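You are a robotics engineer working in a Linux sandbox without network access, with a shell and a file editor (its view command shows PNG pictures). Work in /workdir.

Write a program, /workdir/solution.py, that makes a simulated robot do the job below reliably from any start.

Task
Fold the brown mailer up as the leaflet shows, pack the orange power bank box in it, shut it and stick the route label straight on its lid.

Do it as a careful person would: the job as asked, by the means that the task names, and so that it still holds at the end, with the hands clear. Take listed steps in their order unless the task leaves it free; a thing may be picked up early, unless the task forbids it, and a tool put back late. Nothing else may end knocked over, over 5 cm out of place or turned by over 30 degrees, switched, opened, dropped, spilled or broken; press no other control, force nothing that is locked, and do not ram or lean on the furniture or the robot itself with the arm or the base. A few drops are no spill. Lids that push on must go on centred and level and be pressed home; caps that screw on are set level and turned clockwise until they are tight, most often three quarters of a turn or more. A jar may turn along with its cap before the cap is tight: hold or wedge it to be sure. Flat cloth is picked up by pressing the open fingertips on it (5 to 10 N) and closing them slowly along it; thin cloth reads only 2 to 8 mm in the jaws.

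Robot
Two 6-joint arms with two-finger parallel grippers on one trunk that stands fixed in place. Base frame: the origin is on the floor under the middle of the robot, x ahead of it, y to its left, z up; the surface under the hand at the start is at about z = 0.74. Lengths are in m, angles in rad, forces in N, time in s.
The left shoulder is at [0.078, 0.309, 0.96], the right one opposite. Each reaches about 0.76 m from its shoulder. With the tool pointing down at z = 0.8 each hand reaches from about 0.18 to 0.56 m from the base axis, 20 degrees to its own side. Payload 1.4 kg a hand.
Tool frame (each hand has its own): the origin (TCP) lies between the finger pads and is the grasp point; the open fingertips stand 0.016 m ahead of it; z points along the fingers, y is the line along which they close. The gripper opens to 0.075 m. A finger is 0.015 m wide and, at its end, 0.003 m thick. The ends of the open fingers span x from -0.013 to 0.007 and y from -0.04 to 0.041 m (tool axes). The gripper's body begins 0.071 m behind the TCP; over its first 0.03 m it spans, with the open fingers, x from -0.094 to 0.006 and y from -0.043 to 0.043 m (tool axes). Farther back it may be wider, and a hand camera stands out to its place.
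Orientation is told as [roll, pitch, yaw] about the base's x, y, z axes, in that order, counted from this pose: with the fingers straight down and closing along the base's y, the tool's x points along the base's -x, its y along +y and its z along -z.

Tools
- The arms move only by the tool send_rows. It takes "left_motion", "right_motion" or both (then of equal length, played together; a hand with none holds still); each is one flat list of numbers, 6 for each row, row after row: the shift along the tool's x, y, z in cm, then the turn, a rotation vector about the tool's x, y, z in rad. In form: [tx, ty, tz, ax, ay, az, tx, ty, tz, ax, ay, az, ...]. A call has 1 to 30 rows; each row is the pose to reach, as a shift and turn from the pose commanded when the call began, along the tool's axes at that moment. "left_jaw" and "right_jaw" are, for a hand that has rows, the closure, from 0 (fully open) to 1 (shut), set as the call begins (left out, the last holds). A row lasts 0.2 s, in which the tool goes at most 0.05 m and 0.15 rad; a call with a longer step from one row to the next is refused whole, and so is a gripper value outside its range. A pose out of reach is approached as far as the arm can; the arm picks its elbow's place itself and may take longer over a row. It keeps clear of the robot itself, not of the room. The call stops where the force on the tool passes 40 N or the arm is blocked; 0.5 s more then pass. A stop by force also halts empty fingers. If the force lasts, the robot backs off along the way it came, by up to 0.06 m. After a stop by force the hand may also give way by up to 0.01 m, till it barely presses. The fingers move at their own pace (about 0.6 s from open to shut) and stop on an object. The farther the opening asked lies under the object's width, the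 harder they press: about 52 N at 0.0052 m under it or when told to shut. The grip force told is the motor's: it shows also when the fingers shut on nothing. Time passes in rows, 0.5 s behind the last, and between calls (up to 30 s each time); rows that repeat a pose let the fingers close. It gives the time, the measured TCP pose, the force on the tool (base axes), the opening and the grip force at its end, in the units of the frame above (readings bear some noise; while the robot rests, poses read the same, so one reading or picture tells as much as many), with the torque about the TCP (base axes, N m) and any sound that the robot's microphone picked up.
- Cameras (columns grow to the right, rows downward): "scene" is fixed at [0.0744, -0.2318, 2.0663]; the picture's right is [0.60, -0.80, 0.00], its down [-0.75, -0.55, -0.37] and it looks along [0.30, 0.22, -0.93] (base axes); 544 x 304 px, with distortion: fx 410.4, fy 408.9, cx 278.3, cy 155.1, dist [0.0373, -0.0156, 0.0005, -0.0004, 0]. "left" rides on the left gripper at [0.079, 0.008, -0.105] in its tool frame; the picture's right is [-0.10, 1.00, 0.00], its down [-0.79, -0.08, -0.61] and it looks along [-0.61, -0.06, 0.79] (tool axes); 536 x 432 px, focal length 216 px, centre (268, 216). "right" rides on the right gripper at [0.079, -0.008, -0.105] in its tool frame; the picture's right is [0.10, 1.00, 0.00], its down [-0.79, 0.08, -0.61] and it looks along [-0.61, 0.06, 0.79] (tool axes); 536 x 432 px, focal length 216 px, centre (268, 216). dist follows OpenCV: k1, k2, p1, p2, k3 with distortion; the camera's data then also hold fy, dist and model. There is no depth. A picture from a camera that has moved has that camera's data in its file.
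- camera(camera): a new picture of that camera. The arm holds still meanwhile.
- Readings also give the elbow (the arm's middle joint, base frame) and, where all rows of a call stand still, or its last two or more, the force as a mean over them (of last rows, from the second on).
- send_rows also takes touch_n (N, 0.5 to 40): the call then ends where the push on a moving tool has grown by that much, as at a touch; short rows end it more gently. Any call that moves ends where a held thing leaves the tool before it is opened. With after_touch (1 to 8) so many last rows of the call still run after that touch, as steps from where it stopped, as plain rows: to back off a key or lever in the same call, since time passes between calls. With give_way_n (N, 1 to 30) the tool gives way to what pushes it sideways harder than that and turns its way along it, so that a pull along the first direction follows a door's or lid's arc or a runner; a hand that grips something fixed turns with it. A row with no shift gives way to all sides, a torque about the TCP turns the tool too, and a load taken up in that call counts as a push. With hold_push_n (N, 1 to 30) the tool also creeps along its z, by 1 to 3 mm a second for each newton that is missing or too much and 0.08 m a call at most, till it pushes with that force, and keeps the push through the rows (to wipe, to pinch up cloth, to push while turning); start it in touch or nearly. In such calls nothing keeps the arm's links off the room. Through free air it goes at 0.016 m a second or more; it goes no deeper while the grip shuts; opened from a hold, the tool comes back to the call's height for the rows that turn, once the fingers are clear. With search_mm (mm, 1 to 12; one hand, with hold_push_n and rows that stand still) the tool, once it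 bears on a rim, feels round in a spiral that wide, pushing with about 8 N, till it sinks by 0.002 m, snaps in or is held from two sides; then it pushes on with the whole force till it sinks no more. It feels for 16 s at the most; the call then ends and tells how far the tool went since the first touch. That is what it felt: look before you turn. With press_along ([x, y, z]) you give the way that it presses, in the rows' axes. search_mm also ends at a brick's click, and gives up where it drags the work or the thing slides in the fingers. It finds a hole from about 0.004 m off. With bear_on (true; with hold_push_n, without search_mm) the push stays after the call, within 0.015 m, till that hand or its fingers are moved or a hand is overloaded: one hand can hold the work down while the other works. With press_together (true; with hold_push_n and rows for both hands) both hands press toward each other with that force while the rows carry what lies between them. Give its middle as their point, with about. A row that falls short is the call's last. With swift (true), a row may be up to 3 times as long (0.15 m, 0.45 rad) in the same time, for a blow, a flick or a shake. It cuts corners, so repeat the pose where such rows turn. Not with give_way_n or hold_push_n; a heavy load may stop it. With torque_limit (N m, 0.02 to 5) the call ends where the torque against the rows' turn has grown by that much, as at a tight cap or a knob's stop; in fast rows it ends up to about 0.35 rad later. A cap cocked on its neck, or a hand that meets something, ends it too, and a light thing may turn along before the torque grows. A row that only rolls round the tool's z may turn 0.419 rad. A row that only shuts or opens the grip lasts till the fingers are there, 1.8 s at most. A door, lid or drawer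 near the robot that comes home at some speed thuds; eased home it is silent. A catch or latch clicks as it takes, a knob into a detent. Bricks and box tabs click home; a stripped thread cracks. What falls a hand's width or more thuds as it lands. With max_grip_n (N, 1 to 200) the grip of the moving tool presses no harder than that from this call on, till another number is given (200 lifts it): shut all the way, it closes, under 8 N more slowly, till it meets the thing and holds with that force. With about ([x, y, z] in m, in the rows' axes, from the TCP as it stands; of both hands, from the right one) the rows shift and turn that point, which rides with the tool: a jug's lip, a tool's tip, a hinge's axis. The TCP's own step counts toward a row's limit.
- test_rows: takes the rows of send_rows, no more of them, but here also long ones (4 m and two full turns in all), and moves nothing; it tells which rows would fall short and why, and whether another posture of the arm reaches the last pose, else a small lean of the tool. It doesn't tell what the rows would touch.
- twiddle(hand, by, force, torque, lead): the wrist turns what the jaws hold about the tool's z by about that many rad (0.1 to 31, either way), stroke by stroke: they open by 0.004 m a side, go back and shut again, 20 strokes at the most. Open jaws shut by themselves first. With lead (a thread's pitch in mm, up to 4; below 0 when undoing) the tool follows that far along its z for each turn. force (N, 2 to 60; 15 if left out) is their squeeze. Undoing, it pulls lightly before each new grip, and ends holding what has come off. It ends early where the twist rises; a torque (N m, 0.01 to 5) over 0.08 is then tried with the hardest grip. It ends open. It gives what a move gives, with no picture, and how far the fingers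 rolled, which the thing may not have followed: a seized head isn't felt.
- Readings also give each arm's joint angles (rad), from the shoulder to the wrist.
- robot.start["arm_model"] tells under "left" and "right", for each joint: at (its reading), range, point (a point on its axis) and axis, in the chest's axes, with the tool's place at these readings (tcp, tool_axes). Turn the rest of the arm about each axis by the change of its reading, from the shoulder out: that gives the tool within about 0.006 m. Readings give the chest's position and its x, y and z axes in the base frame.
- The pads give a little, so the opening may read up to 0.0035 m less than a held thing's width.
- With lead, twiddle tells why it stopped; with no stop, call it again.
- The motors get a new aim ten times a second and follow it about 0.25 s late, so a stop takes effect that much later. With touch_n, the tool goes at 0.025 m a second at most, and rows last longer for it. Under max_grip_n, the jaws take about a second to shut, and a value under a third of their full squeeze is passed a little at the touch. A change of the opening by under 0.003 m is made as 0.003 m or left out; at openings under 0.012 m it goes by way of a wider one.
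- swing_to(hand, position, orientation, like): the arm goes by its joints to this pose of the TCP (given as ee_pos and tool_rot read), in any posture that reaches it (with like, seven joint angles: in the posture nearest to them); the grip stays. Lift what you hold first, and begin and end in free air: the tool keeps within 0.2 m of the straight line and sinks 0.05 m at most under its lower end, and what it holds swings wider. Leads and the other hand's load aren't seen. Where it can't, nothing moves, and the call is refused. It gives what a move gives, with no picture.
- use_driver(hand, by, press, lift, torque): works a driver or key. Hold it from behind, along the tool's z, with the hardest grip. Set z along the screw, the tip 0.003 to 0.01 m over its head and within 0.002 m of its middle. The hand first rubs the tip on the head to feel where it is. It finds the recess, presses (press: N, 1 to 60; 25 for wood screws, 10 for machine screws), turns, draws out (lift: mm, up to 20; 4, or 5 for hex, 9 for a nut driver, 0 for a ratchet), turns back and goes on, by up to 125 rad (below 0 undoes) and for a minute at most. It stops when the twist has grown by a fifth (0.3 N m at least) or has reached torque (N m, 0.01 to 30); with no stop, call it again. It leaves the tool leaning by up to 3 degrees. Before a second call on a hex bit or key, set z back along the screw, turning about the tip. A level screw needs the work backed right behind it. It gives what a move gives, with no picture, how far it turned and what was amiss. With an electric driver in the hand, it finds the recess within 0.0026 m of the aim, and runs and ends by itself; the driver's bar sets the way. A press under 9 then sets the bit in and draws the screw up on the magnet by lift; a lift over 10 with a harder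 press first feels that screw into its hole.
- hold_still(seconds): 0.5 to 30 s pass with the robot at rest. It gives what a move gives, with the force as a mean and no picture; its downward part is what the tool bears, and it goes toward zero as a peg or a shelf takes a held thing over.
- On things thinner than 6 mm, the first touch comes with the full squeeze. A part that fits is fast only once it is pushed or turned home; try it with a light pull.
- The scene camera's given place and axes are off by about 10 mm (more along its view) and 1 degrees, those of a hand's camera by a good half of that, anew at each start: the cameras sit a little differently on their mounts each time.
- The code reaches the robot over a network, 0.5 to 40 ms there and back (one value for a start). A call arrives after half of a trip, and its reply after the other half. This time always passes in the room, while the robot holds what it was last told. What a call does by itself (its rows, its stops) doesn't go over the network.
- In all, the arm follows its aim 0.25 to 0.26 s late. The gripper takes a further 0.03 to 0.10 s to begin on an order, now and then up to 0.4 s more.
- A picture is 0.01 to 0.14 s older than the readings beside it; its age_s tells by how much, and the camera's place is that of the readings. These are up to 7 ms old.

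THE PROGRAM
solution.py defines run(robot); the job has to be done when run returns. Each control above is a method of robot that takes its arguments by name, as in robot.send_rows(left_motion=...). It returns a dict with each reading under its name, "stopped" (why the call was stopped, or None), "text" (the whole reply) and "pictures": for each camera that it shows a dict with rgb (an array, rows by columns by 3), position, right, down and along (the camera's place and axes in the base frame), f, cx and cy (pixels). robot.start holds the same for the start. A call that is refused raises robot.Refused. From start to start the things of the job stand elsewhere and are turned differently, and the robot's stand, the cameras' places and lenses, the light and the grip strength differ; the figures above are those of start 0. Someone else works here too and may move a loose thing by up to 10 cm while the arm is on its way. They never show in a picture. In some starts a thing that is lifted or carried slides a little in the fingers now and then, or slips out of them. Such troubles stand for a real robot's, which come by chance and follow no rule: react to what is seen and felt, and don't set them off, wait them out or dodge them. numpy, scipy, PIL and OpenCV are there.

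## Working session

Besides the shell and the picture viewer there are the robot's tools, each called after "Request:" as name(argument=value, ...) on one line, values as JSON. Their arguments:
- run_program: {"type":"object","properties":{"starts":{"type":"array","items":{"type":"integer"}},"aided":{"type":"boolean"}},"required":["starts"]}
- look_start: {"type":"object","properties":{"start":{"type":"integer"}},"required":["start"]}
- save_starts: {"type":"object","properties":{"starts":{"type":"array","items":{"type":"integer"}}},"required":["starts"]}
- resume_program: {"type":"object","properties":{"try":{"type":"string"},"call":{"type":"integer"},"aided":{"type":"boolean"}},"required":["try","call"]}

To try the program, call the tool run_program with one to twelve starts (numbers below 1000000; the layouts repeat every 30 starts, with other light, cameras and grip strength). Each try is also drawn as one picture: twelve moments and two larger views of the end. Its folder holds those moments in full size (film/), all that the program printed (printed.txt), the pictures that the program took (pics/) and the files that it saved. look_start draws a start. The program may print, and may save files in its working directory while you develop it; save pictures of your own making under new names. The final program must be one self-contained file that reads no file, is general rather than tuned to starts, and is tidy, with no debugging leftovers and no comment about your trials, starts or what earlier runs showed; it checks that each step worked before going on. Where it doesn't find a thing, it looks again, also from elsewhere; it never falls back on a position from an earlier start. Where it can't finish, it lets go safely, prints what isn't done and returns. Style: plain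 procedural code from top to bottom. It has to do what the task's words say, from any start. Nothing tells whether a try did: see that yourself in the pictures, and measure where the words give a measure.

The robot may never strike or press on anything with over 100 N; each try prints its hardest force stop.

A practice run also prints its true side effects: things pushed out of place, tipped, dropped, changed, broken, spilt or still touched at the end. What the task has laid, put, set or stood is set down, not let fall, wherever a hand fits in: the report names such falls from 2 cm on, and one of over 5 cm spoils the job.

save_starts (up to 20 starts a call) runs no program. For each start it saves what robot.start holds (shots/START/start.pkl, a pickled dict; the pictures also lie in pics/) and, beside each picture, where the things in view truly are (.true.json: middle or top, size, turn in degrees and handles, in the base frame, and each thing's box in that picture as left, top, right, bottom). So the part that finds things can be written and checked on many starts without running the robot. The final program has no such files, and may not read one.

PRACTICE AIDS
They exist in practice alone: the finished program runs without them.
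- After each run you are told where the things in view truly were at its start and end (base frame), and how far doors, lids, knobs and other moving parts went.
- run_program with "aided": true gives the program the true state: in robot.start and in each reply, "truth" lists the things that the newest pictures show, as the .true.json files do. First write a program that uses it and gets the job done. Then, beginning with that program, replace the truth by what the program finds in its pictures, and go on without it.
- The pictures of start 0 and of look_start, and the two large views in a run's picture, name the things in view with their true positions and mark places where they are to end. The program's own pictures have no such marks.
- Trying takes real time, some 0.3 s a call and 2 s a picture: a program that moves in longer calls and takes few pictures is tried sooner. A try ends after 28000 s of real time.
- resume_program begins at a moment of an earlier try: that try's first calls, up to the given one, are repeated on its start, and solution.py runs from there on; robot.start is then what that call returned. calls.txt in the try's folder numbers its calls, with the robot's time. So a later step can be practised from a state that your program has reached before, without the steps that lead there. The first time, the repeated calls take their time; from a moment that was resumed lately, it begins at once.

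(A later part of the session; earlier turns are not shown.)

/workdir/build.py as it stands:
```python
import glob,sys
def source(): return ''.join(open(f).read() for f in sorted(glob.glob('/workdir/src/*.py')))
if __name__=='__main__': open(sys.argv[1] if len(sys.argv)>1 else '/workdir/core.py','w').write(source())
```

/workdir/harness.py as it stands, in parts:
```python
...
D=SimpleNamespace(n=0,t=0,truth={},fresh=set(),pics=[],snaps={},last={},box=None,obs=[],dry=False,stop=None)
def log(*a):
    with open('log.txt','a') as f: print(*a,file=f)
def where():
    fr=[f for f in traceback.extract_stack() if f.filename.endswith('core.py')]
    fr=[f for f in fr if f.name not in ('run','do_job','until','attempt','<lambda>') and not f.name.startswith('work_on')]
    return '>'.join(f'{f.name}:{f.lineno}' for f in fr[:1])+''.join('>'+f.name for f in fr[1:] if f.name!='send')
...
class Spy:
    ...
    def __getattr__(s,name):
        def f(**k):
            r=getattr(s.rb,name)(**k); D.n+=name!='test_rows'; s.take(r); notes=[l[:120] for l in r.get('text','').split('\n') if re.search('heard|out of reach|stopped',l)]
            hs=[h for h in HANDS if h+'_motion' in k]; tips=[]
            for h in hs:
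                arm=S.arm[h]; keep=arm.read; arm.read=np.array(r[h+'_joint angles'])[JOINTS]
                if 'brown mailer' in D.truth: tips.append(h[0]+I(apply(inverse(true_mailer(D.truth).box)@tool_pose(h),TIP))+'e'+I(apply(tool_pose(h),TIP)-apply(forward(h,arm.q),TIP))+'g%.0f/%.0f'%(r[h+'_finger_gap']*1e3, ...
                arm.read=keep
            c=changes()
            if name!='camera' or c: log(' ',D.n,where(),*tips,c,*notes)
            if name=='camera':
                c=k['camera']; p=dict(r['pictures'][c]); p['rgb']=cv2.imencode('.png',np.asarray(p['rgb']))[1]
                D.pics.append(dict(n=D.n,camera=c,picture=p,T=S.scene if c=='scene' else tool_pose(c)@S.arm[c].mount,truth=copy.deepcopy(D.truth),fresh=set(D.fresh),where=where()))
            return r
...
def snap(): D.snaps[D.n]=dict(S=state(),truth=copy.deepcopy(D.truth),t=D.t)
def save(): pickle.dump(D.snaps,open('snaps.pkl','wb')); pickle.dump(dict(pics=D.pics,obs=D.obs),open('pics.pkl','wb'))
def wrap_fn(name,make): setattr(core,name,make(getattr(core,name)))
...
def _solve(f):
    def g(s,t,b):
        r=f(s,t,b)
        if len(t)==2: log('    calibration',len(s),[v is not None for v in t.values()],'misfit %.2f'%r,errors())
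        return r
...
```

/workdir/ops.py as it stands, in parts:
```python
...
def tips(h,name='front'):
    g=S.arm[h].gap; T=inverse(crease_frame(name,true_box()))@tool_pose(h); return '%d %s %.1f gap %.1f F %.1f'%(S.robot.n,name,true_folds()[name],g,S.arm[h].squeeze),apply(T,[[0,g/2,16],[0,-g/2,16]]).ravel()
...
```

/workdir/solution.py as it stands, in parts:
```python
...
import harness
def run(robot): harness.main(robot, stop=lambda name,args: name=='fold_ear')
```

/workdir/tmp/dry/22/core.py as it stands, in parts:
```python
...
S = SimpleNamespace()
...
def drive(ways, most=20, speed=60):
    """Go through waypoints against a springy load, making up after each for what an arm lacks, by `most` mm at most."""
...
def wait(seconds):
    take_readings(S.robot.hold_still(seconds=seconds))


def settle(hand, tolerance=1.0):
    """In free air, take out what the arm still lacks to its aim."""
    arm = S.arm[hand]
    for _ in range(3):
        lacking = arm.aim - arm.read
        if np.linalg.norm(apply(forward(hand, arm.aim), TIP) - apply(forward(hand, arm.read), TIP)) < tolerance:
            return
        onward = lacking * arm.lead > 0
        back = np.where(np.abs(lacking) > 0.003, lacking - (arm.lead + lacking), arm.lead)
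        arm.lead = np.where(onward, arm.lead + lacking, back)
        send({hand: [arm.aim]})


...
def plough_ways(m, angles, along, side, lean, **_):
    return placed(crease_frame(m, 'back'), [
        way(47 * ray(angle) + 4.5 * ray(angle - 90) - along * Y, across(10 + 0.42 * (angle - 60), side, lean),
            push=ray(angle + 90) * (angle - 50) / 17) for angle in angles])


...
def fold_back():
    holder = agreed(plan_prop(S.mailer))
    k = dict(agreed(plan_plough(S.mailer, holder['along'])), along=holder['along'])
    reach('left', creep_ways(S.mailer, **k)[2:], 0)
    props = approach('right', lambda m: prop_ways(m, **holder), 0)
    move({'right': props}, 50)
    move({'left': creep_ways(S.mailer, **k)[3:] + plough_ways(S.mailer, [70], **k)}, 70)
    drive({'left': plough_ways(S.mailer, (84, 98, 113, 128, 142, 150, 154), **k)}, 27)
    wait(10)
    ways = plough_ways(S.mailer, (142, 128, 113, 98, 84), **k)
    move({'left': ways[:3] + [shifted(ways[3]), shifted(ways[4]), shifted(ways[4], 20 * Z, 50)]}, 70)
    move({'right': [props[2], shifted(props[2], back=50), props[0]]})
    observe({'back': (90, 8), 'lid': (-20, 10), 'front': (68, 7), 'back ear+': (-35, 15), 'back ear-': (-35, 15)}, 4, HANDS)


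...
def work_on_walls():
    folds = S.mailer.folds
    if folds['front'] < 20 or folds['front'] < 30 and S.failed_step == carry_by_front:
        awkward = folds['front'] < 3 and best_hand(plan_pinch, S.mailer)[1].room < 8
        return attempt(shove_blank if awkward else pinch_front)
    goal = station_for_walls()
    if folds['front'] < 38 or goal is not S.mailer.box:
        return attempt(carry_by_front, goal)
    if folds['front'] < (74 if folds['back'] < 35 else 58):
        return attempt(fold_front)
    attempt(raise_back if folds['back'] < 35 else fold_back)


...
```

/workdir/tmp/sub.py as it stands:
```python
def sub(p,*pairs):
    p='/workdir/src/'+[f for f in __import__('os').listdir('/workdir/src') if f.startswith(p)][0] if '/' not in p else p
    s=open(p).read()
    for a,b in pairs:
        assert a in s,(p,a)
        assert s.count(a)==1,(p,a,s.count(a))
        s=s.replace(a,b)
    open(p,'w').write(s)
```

Request:
run_program(starts=[22,4,10], aided=true)

```text
start 22: the program ran to its end; ended at 393 s after 218 calls; force stops 0; side effects: none; picture: runs/075_start22/film.png
truly, at the start (base frame, m): brown mailer middle [0.358, -0.009, 0.741], turned -56.0 degrees; orange power bank box middle [0.404, 0.321, 0.755], turned 10.0 degrees; brown mailer inside top [0.361, -0.006, 0.743], turned -56.0 degrees; route label middle [0.483, -0.341, 0.815], turned -88.0 degrees; brown mailer left wall top middle [0.274, 0.117, 0.741], turned to -0.0 degrees (shut 90.0, open 0.0); brown mailer left outer wall middle [0.293, 0.09, 0.741], turned to -0.0 degrees (shut 90.0, open 0.0); brown mailer left back ear middle [0.365, 0.125, 0.741], turned to 0.0 degrees (shut 90.0, open 0.0); brown mailer left inner wall middle [0.257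, 0.144, 0.741], turned to -0.0 degrees (shut 90.0, open 0.0); brown mailer left front ear middle [0.232, 0.037, 0.741], turned to -0.0 degrees (shut 90.0, open 0.0); brown mailer left lid wing middle [0.437, 0.162, 0.741], turned to 0.0 degrees (shut 90.0, open 0.0); brown mailer back wall middle [0.426, 0.036, 0.741], turned to -0.0 degrees (shut 90.0, open 0.0); brown mailer front wall middle [0.291, -0.053, 0.741], turned to 0.0 degrees (shut 90.0, open 0.0); brown mailer lid middle [0.492, 0.08, 0.741], turned to -0.0 degrees (shut 90.0, open 0.0); brown mailer tuck flap middle [0.555, 0.122, 0.741], turned to -0.0 degrees (shut 90.0, open 0.0); brown mailer right back ear middle [0.484, -0.054, 0.741], turned to 0.0 degrees (shut 90.0, open 0.0); brown mailer right outer wall middle [0.423, -0.107, 0.741], turned to -0.0 degrees (shut 90.0, open 0.0)
truly, at the end (base frame, m): brown mailer middle [0.413, 0.024, 0.741], turned -85.0 degrees; orange power bank box middle [0.475, 0.544, 0.755], turned 14.0 degrees; brown mailer inside top [0.417, 0.024, 0.743], turned -85.0 degrees; route label middle [0.483, -0.341, 0.815], turned -88.0 degrees; brown mailer front wall middle [0.358, 0.019, 0.77], turned to 83.1 degrees (shut 90.0, open 0.0); brown mailer left front ear middle [0.348, 0.126, 0.769], turned to -1.1 degrees (shut 90.0, open 0.0); brown mailer left outer wall middle [0.402, 0.141, 0.742], turned to 0.1 degrees (shut 90.0, open 0.0); brown mailer back wall middle [0.466, 0.029, 0.771], turned to 87.4 degrees (shut 90.0, open 0.0); brown mailer left lid wing middle [0.476, 0.129, 0.847], turned to 1.1 degrees (shut 90.0, open 0.0); brown mailer left wall top middle [0.399, 0.174, 0.742], turned to 0.0 degrees (shut 90.0, open 0.0); brown mailer lid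 middle [0.485, 0.031, 0.847], turned to -19.0 degrees (shut 90.0, open 0.0); brown mailer right front ear middle [0.368, -0.088, 0.769], turned to -1.1 degrees (shut 90.0, open 0.0); brown mailer left back ear middle [0.467, 0.134, 0.769], turned to -30.7 degrees (shut 90.0, open 0.0); brown mailer left inner wall middle [0.396, 0.206, 0.742], turned to -0.0 degrees (shut 90.0, open 0.0); brown mailer tuck flap middle [0.513, 0.033, 0.917], turned to -1.3 degrees (shut 90.0, open 0.0); brown mailer right outer wall middle [0.424, -0.094, 0.742], turned to 0.3 degrees (shut 90.0, open 0.0)
truly, parts that move: brown mailer left wall top turns from 90 (shut) to 0 (open) degrees: -0 at the start, -0 to -0 on the way, 0 at the end; brown mailer left outer wall turns from 90 (shut) to 0 (open) degrees: -0 at the start, -0 to 1.7 on the way, 0.1 at the end; brown mailer left back ear turns from 90 (shut) to 0 (open) degrees: 0 at the start, -57.9 to 1 on the way, -30.7 at the end; brown mailer left inner wall turns from 90 (shut) to 0 (open) degrees: -0 at the start, -0 to -0 on the way, -0 at the end; brown mailer left front ear turns from 90 (shut) to 0 (open) degrees: -0 at the start, -8.2 to 0.1 on the way, -1.1 at the end; brown mailer left lid wing turns from 90 (shut) to 0 (open) degrees: 0 at the start, 0 to 1.2 on the way, 1.1 at the end; brown mailer back wall turns from 90 (shut) to 0 (open) degrees: -0 at the start, -0.4 to 154.8 on the way, 87.4 at the end; brown mailer front wall turns from 90 (shut) to 0 (open) degrees: 0 at the start, 0 to 140.4 on the way, 83.1 at the end

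start 4: the program ran to its end; ended at 657 s after 352 calls; force stops 0; side effects: none; picture: runs/075_start4/film.png
truly, at the start (base frame, m): brown mailer middle [0.494, -0.008, 0.741], turned 40.0 degrees; orange power bank box middle [0.501, 0.357, 0.755], turned -143.0 degrees; brown mailer inside top [0.492, -0.005, 0.743], turned 40.0 degrees; route label middle [0.421, -0.354, 0.815], turned -77.0 degrees; brown mailer left inner wall middle [0.354, -0.125, 0.741], turned to -0.0 degrees (shut 90.0, open 0.0); brown mailer tuck flap middle [0.342, 0.173, 0.741], turned to -0.0 degrees (shut 90.0, open 0.0); brown mailer left lid wing middle [0.316, 0.052, 0.741], turned to 0.0 degrees (shut 90.0, open 0.0); brown mailer lid middle [0.391, 0.115, 0.741], turned to -0.0 degrees (shut 90.0, open 0.0); brown mailer left wall top middle [0.379, -0.105, 0.741], turned to -0.0 degrees (shut 90.0, open 0.0); brown mailer left outer wall middle [0.404, -0.084, 0.741], turned to -0.0 degrees (shut 90.0, open 0.0); brown mailer left back ear middle [0.361, -0.016, 0.741], turned to 0.0 degrees (shut 90.0, open 0.0); brown mailer back wall middle [0.442, 0.055, 0.741], turned to -0.0 degrees (shut 90.0, open 0.0); brown mailer left front ear middle [0.463, -0.138, 0.741], turned to -0.0 degrees (shut 90.0, open 0.0); brown mailer right lid wing middle [0.466, 0.179, 0.741], turned to 0.0 degrees (shut 90.0, open 0.0); brown mailer right back ear middle [0.525, 0.122, 0.741], turned to 0.0 degrees (shut 90.0, open 0.0); label feeder middle [0.466, -0.344, 0.777], turned -77.0 degrees
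truly, at the end (base frame, m): brown mailer middle [0.414, 0.016, 0.741], turned -85.0 degrees; orange power bank box middle [0.472, 0.547, 0.755], turned -146.0 degrees; brown mailer inside top [0.418, 0.016, 0.743], turned -85.0 degrees; route label middle [0.421, -0.354, 0.815], turned -77.0 degrees; brown mailer left lid wing middle [0.485, 0.121, 0.846], turned to 0.2 degrees (shut 90.0, open 0.0); brown mailer left back ear middle [0.467, 0.128, 0.768], turned to -13.9 degrees (shut 90.0, open 0.0); brown mailer left wall top middle [0.401, 0.166, 0.742], turned to -0.0 degrees (shut 90.0, open 0.0); brown mailer left inner wall middle [0.398, 0.198, 0.742], turned to -0.0 degrees (shut 90.0, open 0.0); brown mailer left outer wall middle [0.404, 0.134, 0.742], turned to 0.2 degrees (shut 90.0, open 0.0); brown mailer left front ear middle [0.349, 0.118, 0.769], turned to -1.1 degrees (shut 90.0, open 0.0); brown mailer lid middle [0.494, 0.023, 0.846], turned to -10.0 degrees (shut 90.0, open 0.0); brown mailer tuck flap middle [0.521, 0.026, 0.917], turned to -1.2 degrees (shut 90.0, open 0.0); brown mailer front wall middle [0.359, 0.011, 0.77], turned to 82.7 degrees (shut 90.0, open 0.0); brown mailer right lid wing middle [0.503, -0.075, 0.846], turned to 0.4 degrees (shut 90.0, open 0.0); brown mailer back wall middle [0.471, 0.021, 0.771], turned to 79.2 degrees (shut 90.0, open 0.0); brown mailer right front ear middle [0.369, -0.096, 0.769], turned to -1.1 degrees (shut 90.0, open 0.0)
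truly, parts that move: brown mailer left inner wall turns from 90 (shut) to 0 (open) degrees: -0 at the start, -0 to -0 on the way, -0 at the end; brown mailer tuck flap turns from 90 (shut) to 0 (open) degrees: -0 at the start, -4.5 to -0 on the way, -1.2 at the end; brown mailer left lid wing turns from 90 (shut) to 0 (open) degrees: 0 at the start, 0 to 0.2 on the way, 0.2 at the end; brown mailer lid turns from 90 (shut) to 0 (open) degrees: -0 at the start, -24.1 to 2.1 on the way, -10 at the end; brown mailer left wall top turns from 90 (shut) to 0 (open) degrees: -0 at the start, -0 to -0 on the way, -0 at the end; brown mailer left outer wall turns from 90 (shut) to 0 (open) degrees: -0 at the start, -0 to 1.2 on the way, 0.2 at the end; brown mailer left back ear turns from 90 (shut) to 0 (open) degrees: 0 at the start, -29.3 to 0.2 on the way, -13.9 at the end; brown mailer back wall turns from 90 (shut) to 0 (open) degrees: -0 at the start, -0.2 to 147.3 on the way, 79.2 at the end
54 Measuring up went wrong: the sightings of the blank do not agree

start 10: the program ran to its end; ended at 507 s after 294 calls; force stops 2, the hardest at 40 N; side effects: none; picture: runs/075_start10/film.png
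truly, at the start (base frame, m): brown mailer middle [0.482, 0.03, 0.741], turned -65.0 degrees; orange power bank box middle [0.493, 0.362, 0.755], turned -67.0 degrees; brown mailer inside top [0.485, 0.032, 0.743], turned -65.0 degrees; route label middle [0.625, -0.289, 0.815], turned -60.0 degrees; brown mailer left front ear middle [0.365, 0.095, 0.741], turned to -0.0 degrees (shut 90.0, open 0.0); brown mailer left wall top middle [0.419, 0.167, 0.741], turned to -0.0 degrees (shut 90.0, open 0.0); brown mailer left inner wall middle [0.406, 0.196, 0.741], turned to -0.0 degrees (shut 90.0, open 0.0); brown mailer left outer wall middle [0.433, 0.137, 0.741], turned to -0.0 degrees (shut 90.0, open 0.0); brown mailer front wall middle [0.408, -0.004, 0.741], turned to 0.0 degrees (shut 90.0, open 0.0); brown mailer left back ear middle [0.509, 0.161, 0.741], turned to 0.0 degrees (shut 90.0, open 0.0); brown mailer back wall middle [0.555, 0.064, 0.741], turned to -0.0 degrees (shut 90.0, open 0.0); brown mailer right front ear middle [0.454, -0.101, 0.741], turned to -0.0 degrees (shut 90.0, open 0.0); brown mailer left lid wing middle [0.587, 0.186, 0.741], turned to 0.0 degrees (shut 90.0, open 0.0); brown mailer right outer wall middle [0.531, -0.077, 0.741], turned to -0.0 degrees (shut 90.0, open 0.0); brown mailer lid middle [0.628, 0.097, 0.741], turned to -0.0 degrees (shut 90.0, open 0.0); brown mailer right back ear middle [0.599, -0.035, 0.741], turned to 0.0 degrees (shut 90.0, open 0.0)
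truly, at the end (base frame, m): brown mailer middle [0.41, 0.024, 0.741], turned -84.0 degrees; orange power bank box middle [0.468, 0.551, 0.755], turned -66.0 degrees; brown mailer inside top [0.414, 0.024, 0.743], turned -84.0 degrees; route label middle [0.625, -0.289, 0.815], turned -60.0 degrees; brown mailer front wall middle [0.355, 0.018, 0.77], turned to 82.4 degrees (shut 90.0, open 0.0); brown mailer lid middle [0.477, 0.031, 0.849], turned to -12.4 degrees (shut 90.0, open 0.0); brown mailer left front ear middle [0.344, 0.125, 0.769], turned to -1.1 degrees (shut 90.0, open 0.0); brown mailer tuck flap middle [0.496, 0.033, 0.922], turned to -1.0 degrees (shut 90.0, open 0.0); brown mailer left lid wing middle [0.466, 0.129, 0.849], turned to 1.2 degrees (shut 90.0, open 0.0); brown mailer back wall middle [0.463, 0.029, 0.771], turned to 87.7 degrees (shut 90.0, open 0.0); brown mailer right front ear middle [0.366, -0.089, 0.769], turned to -1.1 degrees (shut 90.0, open 0.0); brown mailer right lid wing middle [0.487, -0.067, 0.849], turned to 0.5 degrees (shut 90.0, open 0.0); brown mailer left outer wall middle [0.398, 0.141, 0.742], turned to 0.1 degrees (shut 90.0, open 0.0); brown mailer left back ear middle [0.462, 0.135, 0.769], turned to -25.9 degrees (shut 90.0, open 0.0); brown mailer left wall top middle [0.395, 0.174, 0.742], turned to -0.1 degrees (shut 90.0, open 0.0); brown mailer right outer wall middle [0.423, -0.094, 0.742], turned to 0.6 degrees (shut 90.0, open 0.0)
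truly, parts that move: brown mailer left front ear turns from 90 (shut) to 0 (open) degrees: -0 at the start, -7.6 to -0 on the way, -1.1 at the end; brown mailer left wall top turns from 90 (shut) to 0 (open) degrees: -0 at the start, -0.1 to -0 on the way, -0.1 at the end; brown mailer left inner wall turns from 90 (shut) to 0 (open) degrees: -0 at the start, -0.1 to -0 on the way, -0.1 at the end; brown mailer left outer wall turns from 90 (shut) to 0 (open) degrees: -0 at the start, -0 to 1.3 on the way, 0.1 at the end; brown mailer front wall turns from 90 (shut) to 0 (open) degrees: 0 at the start, 0 to 140.2 on the way, 82.4 at the end; brown mailer left back ear turns from 90 (shut) to 0 (open) degrees: 0 at the start, -49.3 to 0.6 on the way, -25.9 at the end; brown mailer back wall turns from 90 (shut) to 0 (open) degrees: -0 at the start, -0 to 152.2 on the way, 87.7 at the end; brown mailer right front ear turns from 90 (shut) to 0 (open) degrees: -0 at the start, -7.6 to 0.1 on the way, -1.1 at the end
117 carry_by_front went wrong: stopped in row 1 (right hand): the force on the tool passed its limit at 40 N (the readings are from after the stop); the commanded pose is now the measured one
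150 carry_by_front went wrong: stopped in row 1 (left hand): the force on the tool passed its limit at 40 N (the readings are from after the stop); the commanded pose is now the measured one
```

```bash
cd /workdir; for s in 22 4 10; do echo "### $s"; grep -v '^  [0-9]' runs/075_start$s/log.txt | cut -c1-150; done
```

```text
### 22
    calibration 20 [True, True] misfit 0.71 err(0,-0,-0) fr0/0?
== 59 park_bank at (356,-10,-56) t=113 cpu=17
    plan 21 side=-1 lean=8 x=470 y=545 turned=-2
== 70 pinch_front at (356,-10,-56) t=134 cpu=18
    plan 25 along=-28 side=-1 lean=0
  obs 73 sl err(0,1,0) fr0/-0
  obs 85 sl err(0,-0,0) fr6/6
== 85 pinch_front at (359,-8,-56) t=158 cpu=18
    plan 25 along=-28 side=-1 lean=0
  obs 88 sl err(0,-0,-0) fr6/6
  obs 100 sl err(1,0,0) fr19/19
== 100 pinch_front at (359,-8,-56) t=182 cpu=19
    plan 25 along=-28 side=-1 lean=0
  obs 103 sl err(1,-0,0) fr19/20
  obs 115 sl err(0,-1,0) fr26/25
== 115 carry_by_front (410,60,0) at (359,-9,-56) t=206 cpu=20
  obs 118 sl err(1,-1,0) fr26/26
  obs 143 sl err(0,-0,1) 
== 143 fold_front at (411,81,-1) t=246 cpu=22
    plan 25 along=-28 side=-1 lean=19
  obs 146 sl err(0,0,1) 
  obs 157 sl err(-1,-0,1) 
== 157 raise_back at (413,83,-1) t=276 cpu=24
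    plan 25 along=-28 side=-1 lean=6
    plan 22 side=1 lean_out=-35 lean=-20
  obs 162 slr err(-1,-0,1) 
  obs 173 slr err(-1,4,0) fr83/71 ba24/40 li8/-1
  obs 183 slr err(0,-0,1) 
== 183 fold_back at (416,75,-1) t=326 cpu=26
    plan 25 along=-28 side=-1 lean=0
    plan 23 side=1 lean_out=-35 lean=-17
  obs 188 slr err(-0,-1,0) 
  obs 204 slr err(-1,-1,0) 
== 204 carry_by_front (410,20,-85) at (418,76,-1) t=361 cpu=28
  obs 209 sl err(-1,-1,1) 
  obs 218 sl err(1,-1,1) 
== stop 218 t=393 cpu=32
end 218 t=393 cpu=32
### 4
    calibration 19 [True, True] misfit 3.41 err(0,0,0) fr0/0?
!! 54 Measuring up went wrong: the sightings of the blank do not agree
    calibration 19 [True, True] misfit 0.69 err(0,-0,-0) fr0/0?
== 109 park_bank at (495,-6,40) t=236 cpu=31
    plan 21 side=-1 lean=12 x=470 y=548 turned=-5
== 120 pinch_front at (495,-6,40) t=258 cpu=32
    plan 25 along=-28 side=-1 lean=18
  obs 123 sr err(0,0,0) fr0/-0
  obs 135 sr err(-1,-0,-0) fr16/15
== 135 pinch_front at (494,-9,40) t=283 cpu=33
    plan 25 along=-28 side=-1 lean=17
  obs 138 sr err(-0,0,-0) fr16/15
  obs 150 sr err(-2,-0,-0) fr24/24
== 150 carry_by_front (410,60,0) at (493,-9,40) t=306 cpu=34
  obs 153 sr err(-1,0,-0) fr24/24
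  obs 178 sr err(-1,-0,-0) 
== 178 fold_front at (446,76,-3) t=344 cpu=36
    plan 25 along=-28 side=-1 lean=30
  obs 182 sl err(0,-0,-0) 
  obs 193 sl err(-1,-1,0) 
== 193 raise_back at (448,79,-3) t=381 cpu=38
    plan 25 along=-28 side=-1 lean=9
    plan 23 side=1 lean_out=-31 lean=-6
  obs 198 slr err(-1,-1,0) 
  obs 209 slr err(0,1,-0) 
  obs 219 slr err(-0,1,-0) 
== 219 fold_back at (451,62,-2) t=430 cpu=39
    plan 25 along=-28 side=-1 lean=0
    plan 23 side=1 lean_out=-25 lean=-2
  obs 224 slr err(-0,-0,-1) 
  obs 240 slr err(0,-0,-0) 
== 240 fold_back at (451,60,-2) t=467 cpu=41
    plan 25 along=-28 side=-1 lean=0
    plan 23 side=1 lean_out=-24 lean=-2
  obs 245 slr err(-1,-0,-0) 
  obs 261 slr err(0,-0,-0) 
== 261 fold_back at (451,58,-2) t=504 cpu=42
    plan 25 along=-28 side=-1 lean=0
    plan 23 side=1 lean_out=-23 lean=-2
  obs 266 slr err(-0,0,-0) 
  obs 282 slr err(-0,-1,-0) 
== 282 fold_back at (452,56,-2) t=540 cpu=44
    plan 25 along=-28 side=-1 lean=0
    plan 23 side=1 lean_out=-23 lean=-2
  obs 287 slr err(-1,-1,-1) 
  obs 303 slr err(0,-0,-0) 
== 303 fold_back at (452,55,-2) t=576 cpu=45
    plan 25 along=-28 side=-1 lean=0
    plan 23 side=1 lean_out=-24 lean=-1
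  obs 308 slr err(-1,-0,-0) 
  obs 324 slr err(1,-1,0) 
== 324 carry_by_front (410,20,-85) at (455,59,0) t=613 cpu=48
  obs 328 slr err(0,-0,0) 
  obs 338 slr err(-0,-0,0) 
== 338 carry_by_front (410,20,-85) at (431,12,-47) t=635 cpu=51
  obs 342 slr err(-0,-2,-0) 
  obs 352 slr err(0,1,-0) 
== stop 352 t=657 cpu=54
end 352 t=657 cpu=54
### 10
    calibration 18 [True, True] misfit 0.76 err(0,-0,-0) fr0/0?
== 59 park_bank at (480,31,-65) t=112 cpu=15
    plan 21 side=-1 lean=0 x=470 y=550 turned=0
== 70 pinch_front at (480,31,-65) t=134 cpu=15
    plan 25 along=-28 side=-1 lean=18
  obs 73 sl err(-0,0,-0) fr0/-0
  obs 85 sl err(-0,0,-0) fr16/15
== 85 pinch_front at (481,30,-65) t=159 cpu=16
    plan 25 along=-28 side=-1 lean=19
  obs 88 sl err(0,0,-0) fr16/15
  obs 100 sl err(0,1,-0) fr22/20
== 100 carry_by_front (410,60,0) at (482,30,-65) t=184 cpu=17
  obs 104 sr err(0,1,-0) fr22/21
!! 117 carry_by_front went wrong: stopped in row 1 (right hand): the force on the tool passed its limit at 40 N (the readings are from after the stop)
  obs 124 sr err(1,-0,0) fr22/21
== 124 pinch_front at (491,33,-65) t=215 cpu=19
    plan 25 along=-28 side=-1 lean=21
  obs 128 sl err(-0,1,0) fr22/22
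  obs 140 sl err(1,-1,-0) 
== 140 carry_by_front (410,60,0) at (497,47,-67) t=246 cpu=20
  obs 143 sl err(-0,1,-0) 
!! 150 carry_by_front went wrong: stopped in row 1 (left hand): the force on the tool passed its limit at 40 N (the readings are from after the stop);
  obs 157 sl err(-0,1,0) 
== 157 carry_by_front (410,60,0) at (503,56,-69) t=265 cpu=23
  obs 160 sl err(0,1,1) 
  obs 185 sl err(1,-1,0) 
== 185 fold_front at (412,76,0) t=305 cpu=25
    plan 25 along=-28 side=-1 lean=22
  obs 188 sl err(1,0,-0) 
  obs 199 sl err(-0,-1,0) 
== 199 raise_back at (413,78,0) t=336 cpu=27
    plan 25 along=-28 side=-1 lean=0
    plan 23 side=1 lean_out=-31 lean=-15
  obs 204 slr err(-0,-1,0) 
  obs 215 slr err(1,3,1) 
  obs 225 slr err(1,-1,1) 
== 225 fold_back at (416,58,1) t=386 cpu=29
    plan 25 along=-28 side=-1 lean=0
    plan 23 side=1 lean_out=-27 lean=-11
  obs 230 slr err(1,-1,1) 
  obs 246 slr err(0,0,-0) 
== 246 fold_back at (416,55,-1) t=422 cpu=30
    plan 25 along=-28 side=-1 lean=0
    plan 23 side=1 lean_out=-28 lean=-12
  obs 251 slr err(-1,0,0) 
  obs 267 slr err(1,-0,-0) 
== 267 carry_by_front (410,20,-85) at (423,58,-3) t=458 cpu=32
  obs 271 slr err(0,0,-0) li-10/-14
  obs 281 slr err(-0,-0,1) 
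== 281 carry_by_front (410,20,-85) at (410,54,-43) t=480 cpu=36
  obs 285 sl err(2,0,-0) 
  obs 294 sl err(0,0,0) 
== stop 294 t=507 cpu=39
end 294 t=507 cpu=39
```

```bash
cd /workdir; cat > tmp/lg.sh <<'E'
# lg.sh run start from to
awk -v a=$3 -v b=$4 '{n=($1=="=="||$1=="!!"||$1=="obs")?$2:$1; if(n+0>0)c=n+0; if(c>=a&&c<=b)print}' /workdir/runs/$1_start$2/log.txt | sed -E 's/>(reach|approach|travel|observe|take_best_view)//g; s/>move//; s/^ +//' | cut -c1-${5:-170}
E
bash tmp/lg.sh 075 10 104 120; echo; bash tmp/lg.sh 075 10 143 153;echo; bash tmp/lg.sh 075 10 160 185; echo; bash tmp/lg.sh 075 4 219 261; grep -n 'box(\|bank(' runs/075_start4/log.txt | head -3
```

```text
obs 104 sr err(0,1,-0) fr22/21
105 carry_by_front:1606>gather>land r(-32,-79,9)e(-4,2,1)g75/0 
106 carry_by_front:1606>gather>land>settle r(-29,-78,8)e(-2,0,0)g75/0 
107 carry_by_front:1606>gather>land>settle r(-28,-75,8)e(1,1,0)g75/0 
108 carry_by_front:1606>gather>land>settle r(-27,-81,3)e(-4,-3,-5)g75/0 
109 carry_by_front:1606>gather>land r(-31,-77,5)e(-2,3,2)g75/0 
110 carry_by_front:1606>gather r(-29,-78,4)e(-6,-1,1)g74/0 
111 carry_by_front:1606>gather>set_jaws r(-29,-75,4)e(-0,0,1)g62/8 
112 carry_by_front:1606>gather r(-29,-75,4)e(-2,-0,1)g62/8 
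113 carry_by_front:1606>gather>set_jaws r(-30,-76,4)e(-1,0,1)g56/6 fr=24 box(0,3,0)
114 carry_by_front:1606>gather r(-30,-76,4)e(-2,-0,1)g56/5 
115 carry_by_front:1606>gather>set_jaws r(-29,-79,5)e(-3,-1,2)g50/14 fr=26 box(-0,2,0)
116 carry_by_front:1606>gather r(-30,-79,5)e(-7,-2,2)g50/14 
117 carry_by_front:1606>gather>set_jaws r(-31,-81,14)e(-5,0,11)g38/4 fr=35 box(-0,4,0) stopped in row 1 (right hand): the force on the tool passed its limit at 40 N (the 
!! 117 carry_by_front went wrong: stopped in row 1 (right hand): the force on the tool passed its limit at 40 N (the readings are from after the stop); the commanded pose
118 back_off:1393 l(-544,-69,234)e(-1,-2,-0)g74/0 
119 back_off:1393 r(-29,-82,10)e(-1,0,1)g58/0 fr=22
120 back_off:1395 r(-27,-84,57)e(-3,-3,-10)g58/0 

obs 143 sl err(-0,1,-0) 
144 carry_by_front:1606>gather>land l(-41,-72,5)e(-1,12,-3)g75/0 
145 carry_by_front:1606>gather>land>settle l(-39,-74,4)e(-2,9,-3)g75/0 
146 carry_by_front:1606>gather>land>settle l(-25,-73,8)e(6,-4,0)g75/0 box(3,1,1)
147 carry_by_front:1606>gather>land>settle l(-41,-65,5)e(9,26,-2)g75/0 box(-8,4,-2)
148 carry_by_front:1606>gather>land l(-40,-62,7)e(12,26,4)g75/0 
149 carry_by_front:1606>gather l(-41,-65,4)e(5,24,1)g75/0 
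150 carry_by_front:1606>gather>set_jaws l(-39,-63,8)e(10,23,5)g61/1 fr=42 stopped in row 1 (left hand): the force on the tool passed its limit at 40 N (the readings are f
!! 150 carry_by_front went wrong: stopped in row 1 (left hand): the force on the tool passed its limit at 40 N (the readings are from after the stop); the commanded pose 
151 back_off:1393 l(-40,-65,6)e(-0,-0,2)g75/0 fr=30 box(-0,2,0)
152 back_off:1395 l(-60,-68,50)e(-2,0,-7)g75/0 
153 back_off:1393 r(410,-481,237)e(1,0,3)g75/0 

obs 160 sl err(0,1,1) 
161 carry_by_front:1606>gather>land l(-30,-78,8)e(-2,2,1)g75/0 
162 carry_by_front:1606>gather>land>settle l(-27,-76,7)e(1,0,-0)g75/0 
163 carry_by_front:1606>gather>land>settle l(-26,-76,8)e(1,-1,0)g75/0 
164 carry_by_front:1606>gather>land>settle l(-33,-81,4)e(-6,5,-4)g75/0 
165 carry_by_front:1606>gather>land l(-29,-77,3)e(-1,1,0)g75/0 
166 carry_by_front:1606>gather l(-31,-77,3)e(-5,2,0)g74/0 
167 carry_by_front:1606>gather>set_jaws l(-32,-70,2)e(2,5,-1)g61/1 
168 carry_by_front:1606>gather l(-32,-70,2)e(1,5,-1)g61/0 
169 carry_by_front:1606>gather>set_jaws l(-33,-71,2)e(1,4,-1)g56/5 fr=33
170 carry_by_front:1606>gather l(-33,-70,2)e(-0,4,-1)g56/6 
171 carry_by_front:1606>gather>set_jaws l(-32,-73,2)e(-0,4,-1)g48/1 fr=35 box(0,4,1)
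172 carry_by_front:1606>gather l(-32,-73,3)e(-4,2,-0)g48/1 
173 carry_by_front:1606>gather>set_jaws l(-31,-67,2)e(2,5,-1)g36/3 fr=50
174 carry_by_front:1606>gather l(-32,-67,3)e(-7,2,-0)g39/1 fr=48
175 carry_by_front:1606>gather>set_jaws l(-33,-57,2)e(2,6,-1)g18/2 fr=70
176 carry_by_front:1606>gather l(-34,-58,3)e(-3,2,-1)g18/3 box(3,1,0)
177 carry_by_front:1606>gather>grasp>set_jaws l(-33,-51,7)e(-1,-1,2)g2/27 fr=85 ba=3 box(2,-6,0) tilt3
178 carry_by_front:1606>gather>grasp>wait tilt3
179 carry_by_front:1608>carry l(-31,-53,4)e(-4,4,-1)g2/27 fr=87 ba=1 box(-48,-82,67)
180 carry_by_front:1610>wait 
181 carry_by_front:1611>set_jaws l(-30,-66,1)e(-1,2,-4)g75/0 fr=50 box(1,12,1)
182 carry_by_front:1614 l(-25,-78,71)e(4,4,-6)g75/0 
183 carry_by_front:1617 l(-63,-136,80)e(-2,2,-7)g75/0 
obs 185 sl err(1,-1,0) 
== 185 fold_front at (412,76,0) t=305 cpu=25
plan 25 along=-28 side=-1 lean=22

obs 219 slr err(-0,1,-0) 
== 219 fold_back at (451,62,-2) t=430 cpu=39
plan 25 along=-28 side=-1 lean=0
plan 23 side=1 lean_out=-25 lean=-2
220 fold_back:1775 l(-27,184,38)e(0,2,-1)g0/40 
221 fold_back:1776 r(-27,-36,86)e(1,-3,-1)g0/37 
obs 224 slr err(-0,-0,-1) 
225 fold_back:1777 r(-29,-19,5)e(-0,2,0)g0/38 fr=57 ba=46
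226 fold_back:1778 l(-36,70,36)e(-8,-2,-8)g0/41 ba=69
227 fold_back:1779>drive l(-28,61,44)e(-1,0,-4)g0/41 ba=81
228 fold_back:1779>drive l(-30,50,48)e(-2,1,-1)g0/41 ba=95
229 fold_back:1779>drive l(-29,34,47)e(-1,-3,1)g0/41 ba=112
230 fold_back:1779>drive l(-29,27,39)e(-1,1,-3)g0/41 ba=124
231 fold_back:1779>drive l(-28,21,35)e(-0,4,1)g0/41 ba=134 li=-14 tu=-4
232 fold_back:1779>drive l(-30,20,35)e(-1,7,6)g0/41 
233 fold_back:1779>drive l(-30,18,35)e(-1,7,8)g0/41 ba=138 li=-19 be+=-4 be-=-4
234 fold_back:1780>wait ba=142 li=-24 be+=-15 be-=-15
235 fold_back:1782 l(-29,106,82)e(0,-2,-3)g0/40 ba=82 li=-10 tu=-1 be-=-2
236 fold_back:1783 r(-27,-32,85)e(2,1,-1)g0/37 fr=66 be+=-2
237 fold_back:1784 r(-3,-23,143)e(0,1,2)g0/37 
obs 240 slr err(0,-0,-0) 
== 240 fold_back at (451,60,-2) t=467 cpu=41
plan 25 along=-28 side=-1 lean=0
plan 23 side=1 lean_out=-24 lean=-2
241 fold_back:1775 l(-32,183,35)e(-5,2,-5)g0/40 
242 fold_back:1776 r(-31,-37,79)e(-3,-3,-8)g0/38 
obs 245 slr err(-1,-0,-0) 
246 fold_back:1777 r(-31,-19,5)e(-2,2,1)g0/37 fr=58 ba=79
247 fold_back:1778 l(-37,68,44)e(-9,-4,-0)g0/40 
248 fold_back:1779>drive l(-30,57,47)e(-2,-4,-1)g0/40 ba=86
249 fold_back:1779>drive l(-30,49,49)e(-2,-0,0)g0/41 ba=95
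250 fold_back:1779>drive l(-31,36,43)e(-3,-1,-4)g0/41 ba=112
251 fold_back:1779>drive l(-29,29,34)e(-1,3,-7)g0/41 ba=124
252 fold_back:1779>drive l(-30,22,31)e(-1,5,-3)g0/40 ba=135 li=-18
253 fold_back:1779>drive l(-30,22,30)e(-1,9,1)g0/41 
254 fold_back:1779>drive l(-30,21,31)e(-1,10,5)g0/41 ba=138 li=-21 be+=-5 be-=-5
255 fold_back:1780>wait be+=-9 be-=-9 box(0,-3,-0)
256 fold_back:1782 l(-28,108,83)e(2,-1,-2)g0/40 ba=82 li=-10 be-=-2
257 fold_back:1783 r(-22,-26,94)e(7,5,7)g0/37 fr=66 be+=-2
258 fold_back:1784 r(-3,-24,141)e(0,-0,-0)g0/37 
obs 261 slr err(0,-0,-0) 
== 261 fold_back at (451,58,-2) t=504 cpu=42
plan 25 along=-28 side=-1 lean=0
plan 23 side=1 lean_out=-23 lean=-2
1:  1 measure_up:2416>calibrate>survey>park>travel l(104,579,234)e(2,2,0)g75/0 bank(501,357,755,-143,0) label(421,-354,815,-77,0)
60:  113 park_bank:2081>take_bank>grasp>set_jaws l(238,271,8)e(0,-5,-3)g49/14 bank(503,354,755,-143,0)
62:  115 park_bank:2082>move l(338,441,31)e(-1,-2,-2)g49/14 bank(470,547,778,-146,0)
```

```bash
cd /workdir; bash tmp/lg.sh 075 22 189 201; echo; bash tmp/lg.sh 075 10 231 243; bash tmp/lg.sh 075 10 252 264;  echo; bash tmp/lg.sh 075 4 314 352 | grep -v obs; grep -h 'settle' -B1 runs/075_start22/log.txt | sed -E 's/.*>(land|settle|move) /\1 /' | cut -c1-80 | head -24
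```

```text
189 fold_back:1777 r(-28,-22,7)e(1,-0,2)g0/38 fr=56 ba=46
190 fold_back:1778 l(-36,72,42)e(-6,1,-2)g0/39 ba=67
191 fold_back:1779>drive l(-34,61,47)e(-4,1,-1)g0/38 ba=82
192 fold_back:1779>drive l(-28,47,50)e(2,-1,1)g0/38 ba=98
193 fold_back:1779>drive l(-33,34,46)e(-4,-2,-0)g0/38 ba=113
194 fold_back:1779>drive l(-34,27,38)e(-4,2,-3)g0/39 ba=126 li=-6
195 fold_back:1779>drive l(-34,21,34)e(-5,5,-0)g0/38 ba=135 li=-17 tu=-4 ou-=0
196 fold_back:1779>drive l(-34,18,32)e(-4,6,3)g0/39 ba=140 li=-23 be+=-8 be-=-8
197 fold_back:1779>drive l(-34,15,28)e(-5,4,2)g0/38 ba=145 li=-29 be+=-21 be-=-21
198 fold_back:1780>wait ba=155 li=-40 tu=-2 be+=-58 be-=-58
199 fold_back:1782 l(-39,106,85)e(5,-0,1)g0/38 li=-38 be+=-56 be-=-56
200 fold_back:1783 r(-24,-29,91)e(7,7,5)g0/39 fr=67 ba=90 li=-19 be+=-31 be-=-31 box(2,2,1)
201 fold_back:1784 r(-22,-29,150)e(-1,-1,0)g0/38 

231 fold_back:1777 r(-22,-23,5)e(4,-0,1)g0/40 fr=52 ba=47
232 fold_back:1778 l(-34,69,43)e(-6,-1,-1)g0/41 ba=70
233 fold_back:1779>drive l(-31,59,47)e(-4,0,-0)g0/40 ba=82
234 fold_back:1779>drive l(-28,47,48)e(-1,-0,-1)g0/41 ba=96
235 fold_back:1779>drive l(-24,34,50)e(3,-1,4)g0/41 ba=110
236 fold_back:1779>drive l(-26,25,39)e(1,1,-2)g0/41 ba=126
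237 fold_back:1779>drive l(-27,20,35)e(-0,4,1)g0/41 ba=133 li=-9 tu=-2
238 fold_back:1779>drive l(-27,18,33)e(0,6,4)g0/40 ba=137 li=-14 tu=-4 be+=-4 be-=-4
239 fold_back:1779>drive l(-27,16,30)e(0,5,4)g0/41 ba=142 li=-19 be+=-13 be-=-13
240 fold_back:1780>wait ba=146 li=-23 be+=-25 be-=-25
241 fold_back:1782 l(-36,105,83)e(1,-1,-1)g0/41 ba=84 li=-10 tu=-1 be-=-11
242 fold_back:1783 r(-21,-29,80)e(6,2,-6)g0/40 fr=66 box(1,-4,-1)
243 fold_back:1784 r(-7,-27,142)e(5,-6,-7)g0/40 be+=-11
252 fold_back:1777 r(-26,-30,5)e(7,-1,0)g0/40 fr=46 ba=82 box(4,10,1)
253 fold_back:1778 l(-36,61,47)e(-5,-1,3)g0/41 
254 fold_back:1779>drive l(-35,50,50)e(-4,-1,3)g0/41 ba=94
255 fold_back:1779>drive l(-33,39,50)e(-1,-1,1)g0/41 ba=106
256 fold_back:1779>drive l(-34,27,43)e(-2,-1,-3)g0/41 ba=121
257 fold_back:1779>drive l(-34,18,38)e(-2,2,-3)g0/41 ba=134
258 fold_back:1779>drive l(-34,14,33)e(-2,6,-0)g0/41 ba=140 li=-15 be+=-13 be-=-13
259 fold_back:1779>drive l(-34,11,31)e(-2,8,2)g0/41 ba=144 li=-19 be+=-20 be-=-20
260 fold_back:1779>drive l(-36,9,28)e(-3,7,2)g0/40 ba=148 li=-22 tu=-3 be+=-30 be-=-30
261 fold_back:1780>wait ba=152 li=-29 tu=-1 be+=-49 be-=-49
262 fold_back:1782 l(-38,98,83)e(3,-1,-1)g0/41 ba=148 li=-22 be+=-38 be-=-38
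263 fold_back:1783 r(-29,-36,79)e(5,1,-8)g0/41 fr=66 ba=90 li=-10 be-=-26 box(2,-7,-3)
264 fold_back:1784 r(-13,-34,141)e(4,-6,-8)g0/40 be+=-26

314 fold_back:1779>drive l(-29,23,37)e(-0,2,-5)g0/41 ba=130
315 fold_back:1779>drive l(-29,18,33)e(-0,6,-1)g0/41 ba=137 li=-14 be+=-4 be-=-4
316 fold_back:1779>drive l(-29,16,31)e(-0,8,2)g0/40 ba=141 li=-19 be+=-12 be-=-12
317 fold_back:1779>drive l(-31,13,29)e(-2,7,3)g0/41 ba=145 li=-22 tu=-3 be+=-20 be-=-20
318 fold_back:1780>wait ba=147 li=-24 be+=-29 be-=-29
319 fold_back:1782 l(-24,103,82)e(1,0,-3)g0/40 fr=48 ba=142 li=-15 be-=-20
320 fold_back:1783 r(-23,-32,95)e(9,6,8)g0/38 fr=66 ba=86 li=-9 tu=-1 be+=-14 be-=-14
321 fold_back:1784 r(-7,-31,143)e(-1,-0,2)g0/37 
== 324 carry_by_front (410,20,-85) at (455,59,0) t=613 cpu=48
325 carry_by_front:1606>seize r(-30,-89,67)e(-3,-5,-6)g46/0 
329 carry_by_front:1606>seize r(-30,-71,31)e(-2,-3,-3)g46/0 
330 carry_by_front:1606>seize>grasp>set_jaws r(-25,-66,34)e(4,1,0)g3/27 ba=84
331 carry_by_front:1606>seize>grasp>wait 
332 carry_by_front:1608>carry r(-26,-51,37)e(4,1,-0)g3/27 fr=89 ba=79 box(-22,-49,-47)
333 carry_by_front:1616>let_go>set_jaws r(-25,-55,31)e(1,-2,-6)g44/0 fr=83
334 carry_by_front:1616>let_go r(-37,-54,79)e(2,-1,-7)g44/0 
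335 carry_by_front:1617 r(-8,-86,110)e(-0,-5,-3)g44/0 
== 338 carry_by_front (410,20,-85) at (431,12,-47) t=635 cpu=51
339 carry_by_front:1606>seize r(26,-62,77)e(-2,1,-2)g44/0 
343 carry_by_front:1606>seize r(28,-58,36)e(-1,-2,-1)g44/0 
344 carry_by_front:1606>seize>grasp>set_jaws r(28,-54,36)e(1,1,-2)g3/27 fr=85
345 carry_by_front:1606>seize>grasp>wait 
346 carry_by_front:1608>carry r(27,-52,37)e(3,-3,-0)g3/27 fr=88 box(-15,-10,-38)
347 carry_by_front:1616>let_go>set_jaws r(24,-55,35)e(0,-1,-2)g44/0 fr=83
348 carry_by_front:1616>let_go r(26,-52,82)e(3,-2,-6)g44/0 
349 carry_by_front:1617 r(16,-22,143)e(-3,1,-4)g44/0 
== stop 352 t=657 cpu=54
end 352 t=657 cpu=54
move l(-31,-74,7)e(0,5,1)g75/0 
settle l(-25,-75,7)e(2,-1,1)g75/0 
settle l(-32,-78,6)e(-3,3,-0)g75/0 
settle l(-30,-75,4)e(-0,2,-2)g75/0 
--
move l(-31,-78,5)e(-2,2,-1)g75/0 
settle l(-26,-78,6)e(1,-1,-0)g75/0 
settle l(-30,-78,3)e(-2,2,-3)g75/0 
settle l(-26,-75,4)e(3,-0,-2)g75/0 
--
move l(-31,-76,5)e(-1,5,-2)g74/0 
settle l(-29,-78,6)e(-1,2,-2)g74/0 
settle l(-26,-78,9)e(-0,-1,1)g74/0 
settle l(-32,-77,4)e(-3,4,-3)g74/0 
--
move l(-29,-77,7)e(-1,3,-1)g74/0 
settle l(-26,-78,6)e(-0,-1,-2)g74/0 
settle l(-27,-77,7)e(0,0,-0)g74/0 
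settle l(-27,-77,9)e(1,1,1)g74/0 
```

```bash
cd /workdir; PYTHONPATH=tmp python - <<'E'
from sub import sub
sub('c_',("""        onward = lacking * arm.lead > 0
        back = np.where(np.abs(lacking) > 0.003, lacking - (arm.lead + lacking), arm.lead)
        arm.lead = np.where(onward, arm.lead + lacking, back)
""","""        overshot = (lacking * arm.lead < 0) & (np.abs(lacking) > 0.003)
        arm.lead = np.where(lacking * arm.lead > 0, arm.lead + lacking, np.where(overshot, -(arm.lead + lacking), arm.lead))
"""))
sub('i_',("""    drive({'left': plough_ways(S.mailer, (84, 98, 113, 128, 142, 150, 154), **k)}, 27)
    wait(10)
""","""    drive({'left': plough_ways(S.mailer, (84, 98, 113, 128, 142, 150), **k)}, 27)
    for _ in range(5):
        drive({'left': plough_ways(S.mailer, [154], **k)}, 42)
        wait(2)
"""),
("if folds['front'] < 20 or","if folds['front'] < 23 or"))
sub('/workdir/harness.py',("arm.read=keep\n","D.moves.append(dict(n=D.n,hand=h,aim=arm.aim.copy(),lead=np.copy(arm.lead),read=arm.read,push=arm.push,where=where(),rows=len(k[h+'_motion'])//6,stop=r['stopped'])); L=np.abs(arm.aim+arm.lead-arm.read)\n                if L.max()>.1 and tips: tips[-1]+=' L%d:%.0f'%(L.argmax(),L.max()*100)\n                arm.read=keep\n"),
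("obs=[],","obs=[],moves=[],"),("pickle.dump(D.snaps,open('snaps.pkl','wb'));","pickle.dump(D.snaps,open('snaps.pkl','wb')); pickle.dump(D.moves,open('moves.pkl','wb'));"),
("        if len(t)==2: log(","        if len(t)==2 and r>1.1: pickle.dump((s,t,b,S.arm),open('badcal.pkl','wb'))\n        if len(t)==2: log("))
E
python build.py; sed -i "s/name=='fold_ear'/name=='pack_bank'/" solution.py; cat solution.py
```

```text
import sys; sys.path.insert(0,'/workdir')
import harness
def run(robot): harness.main(robot, stop=lambda name,args: name=='pack_bank')
```

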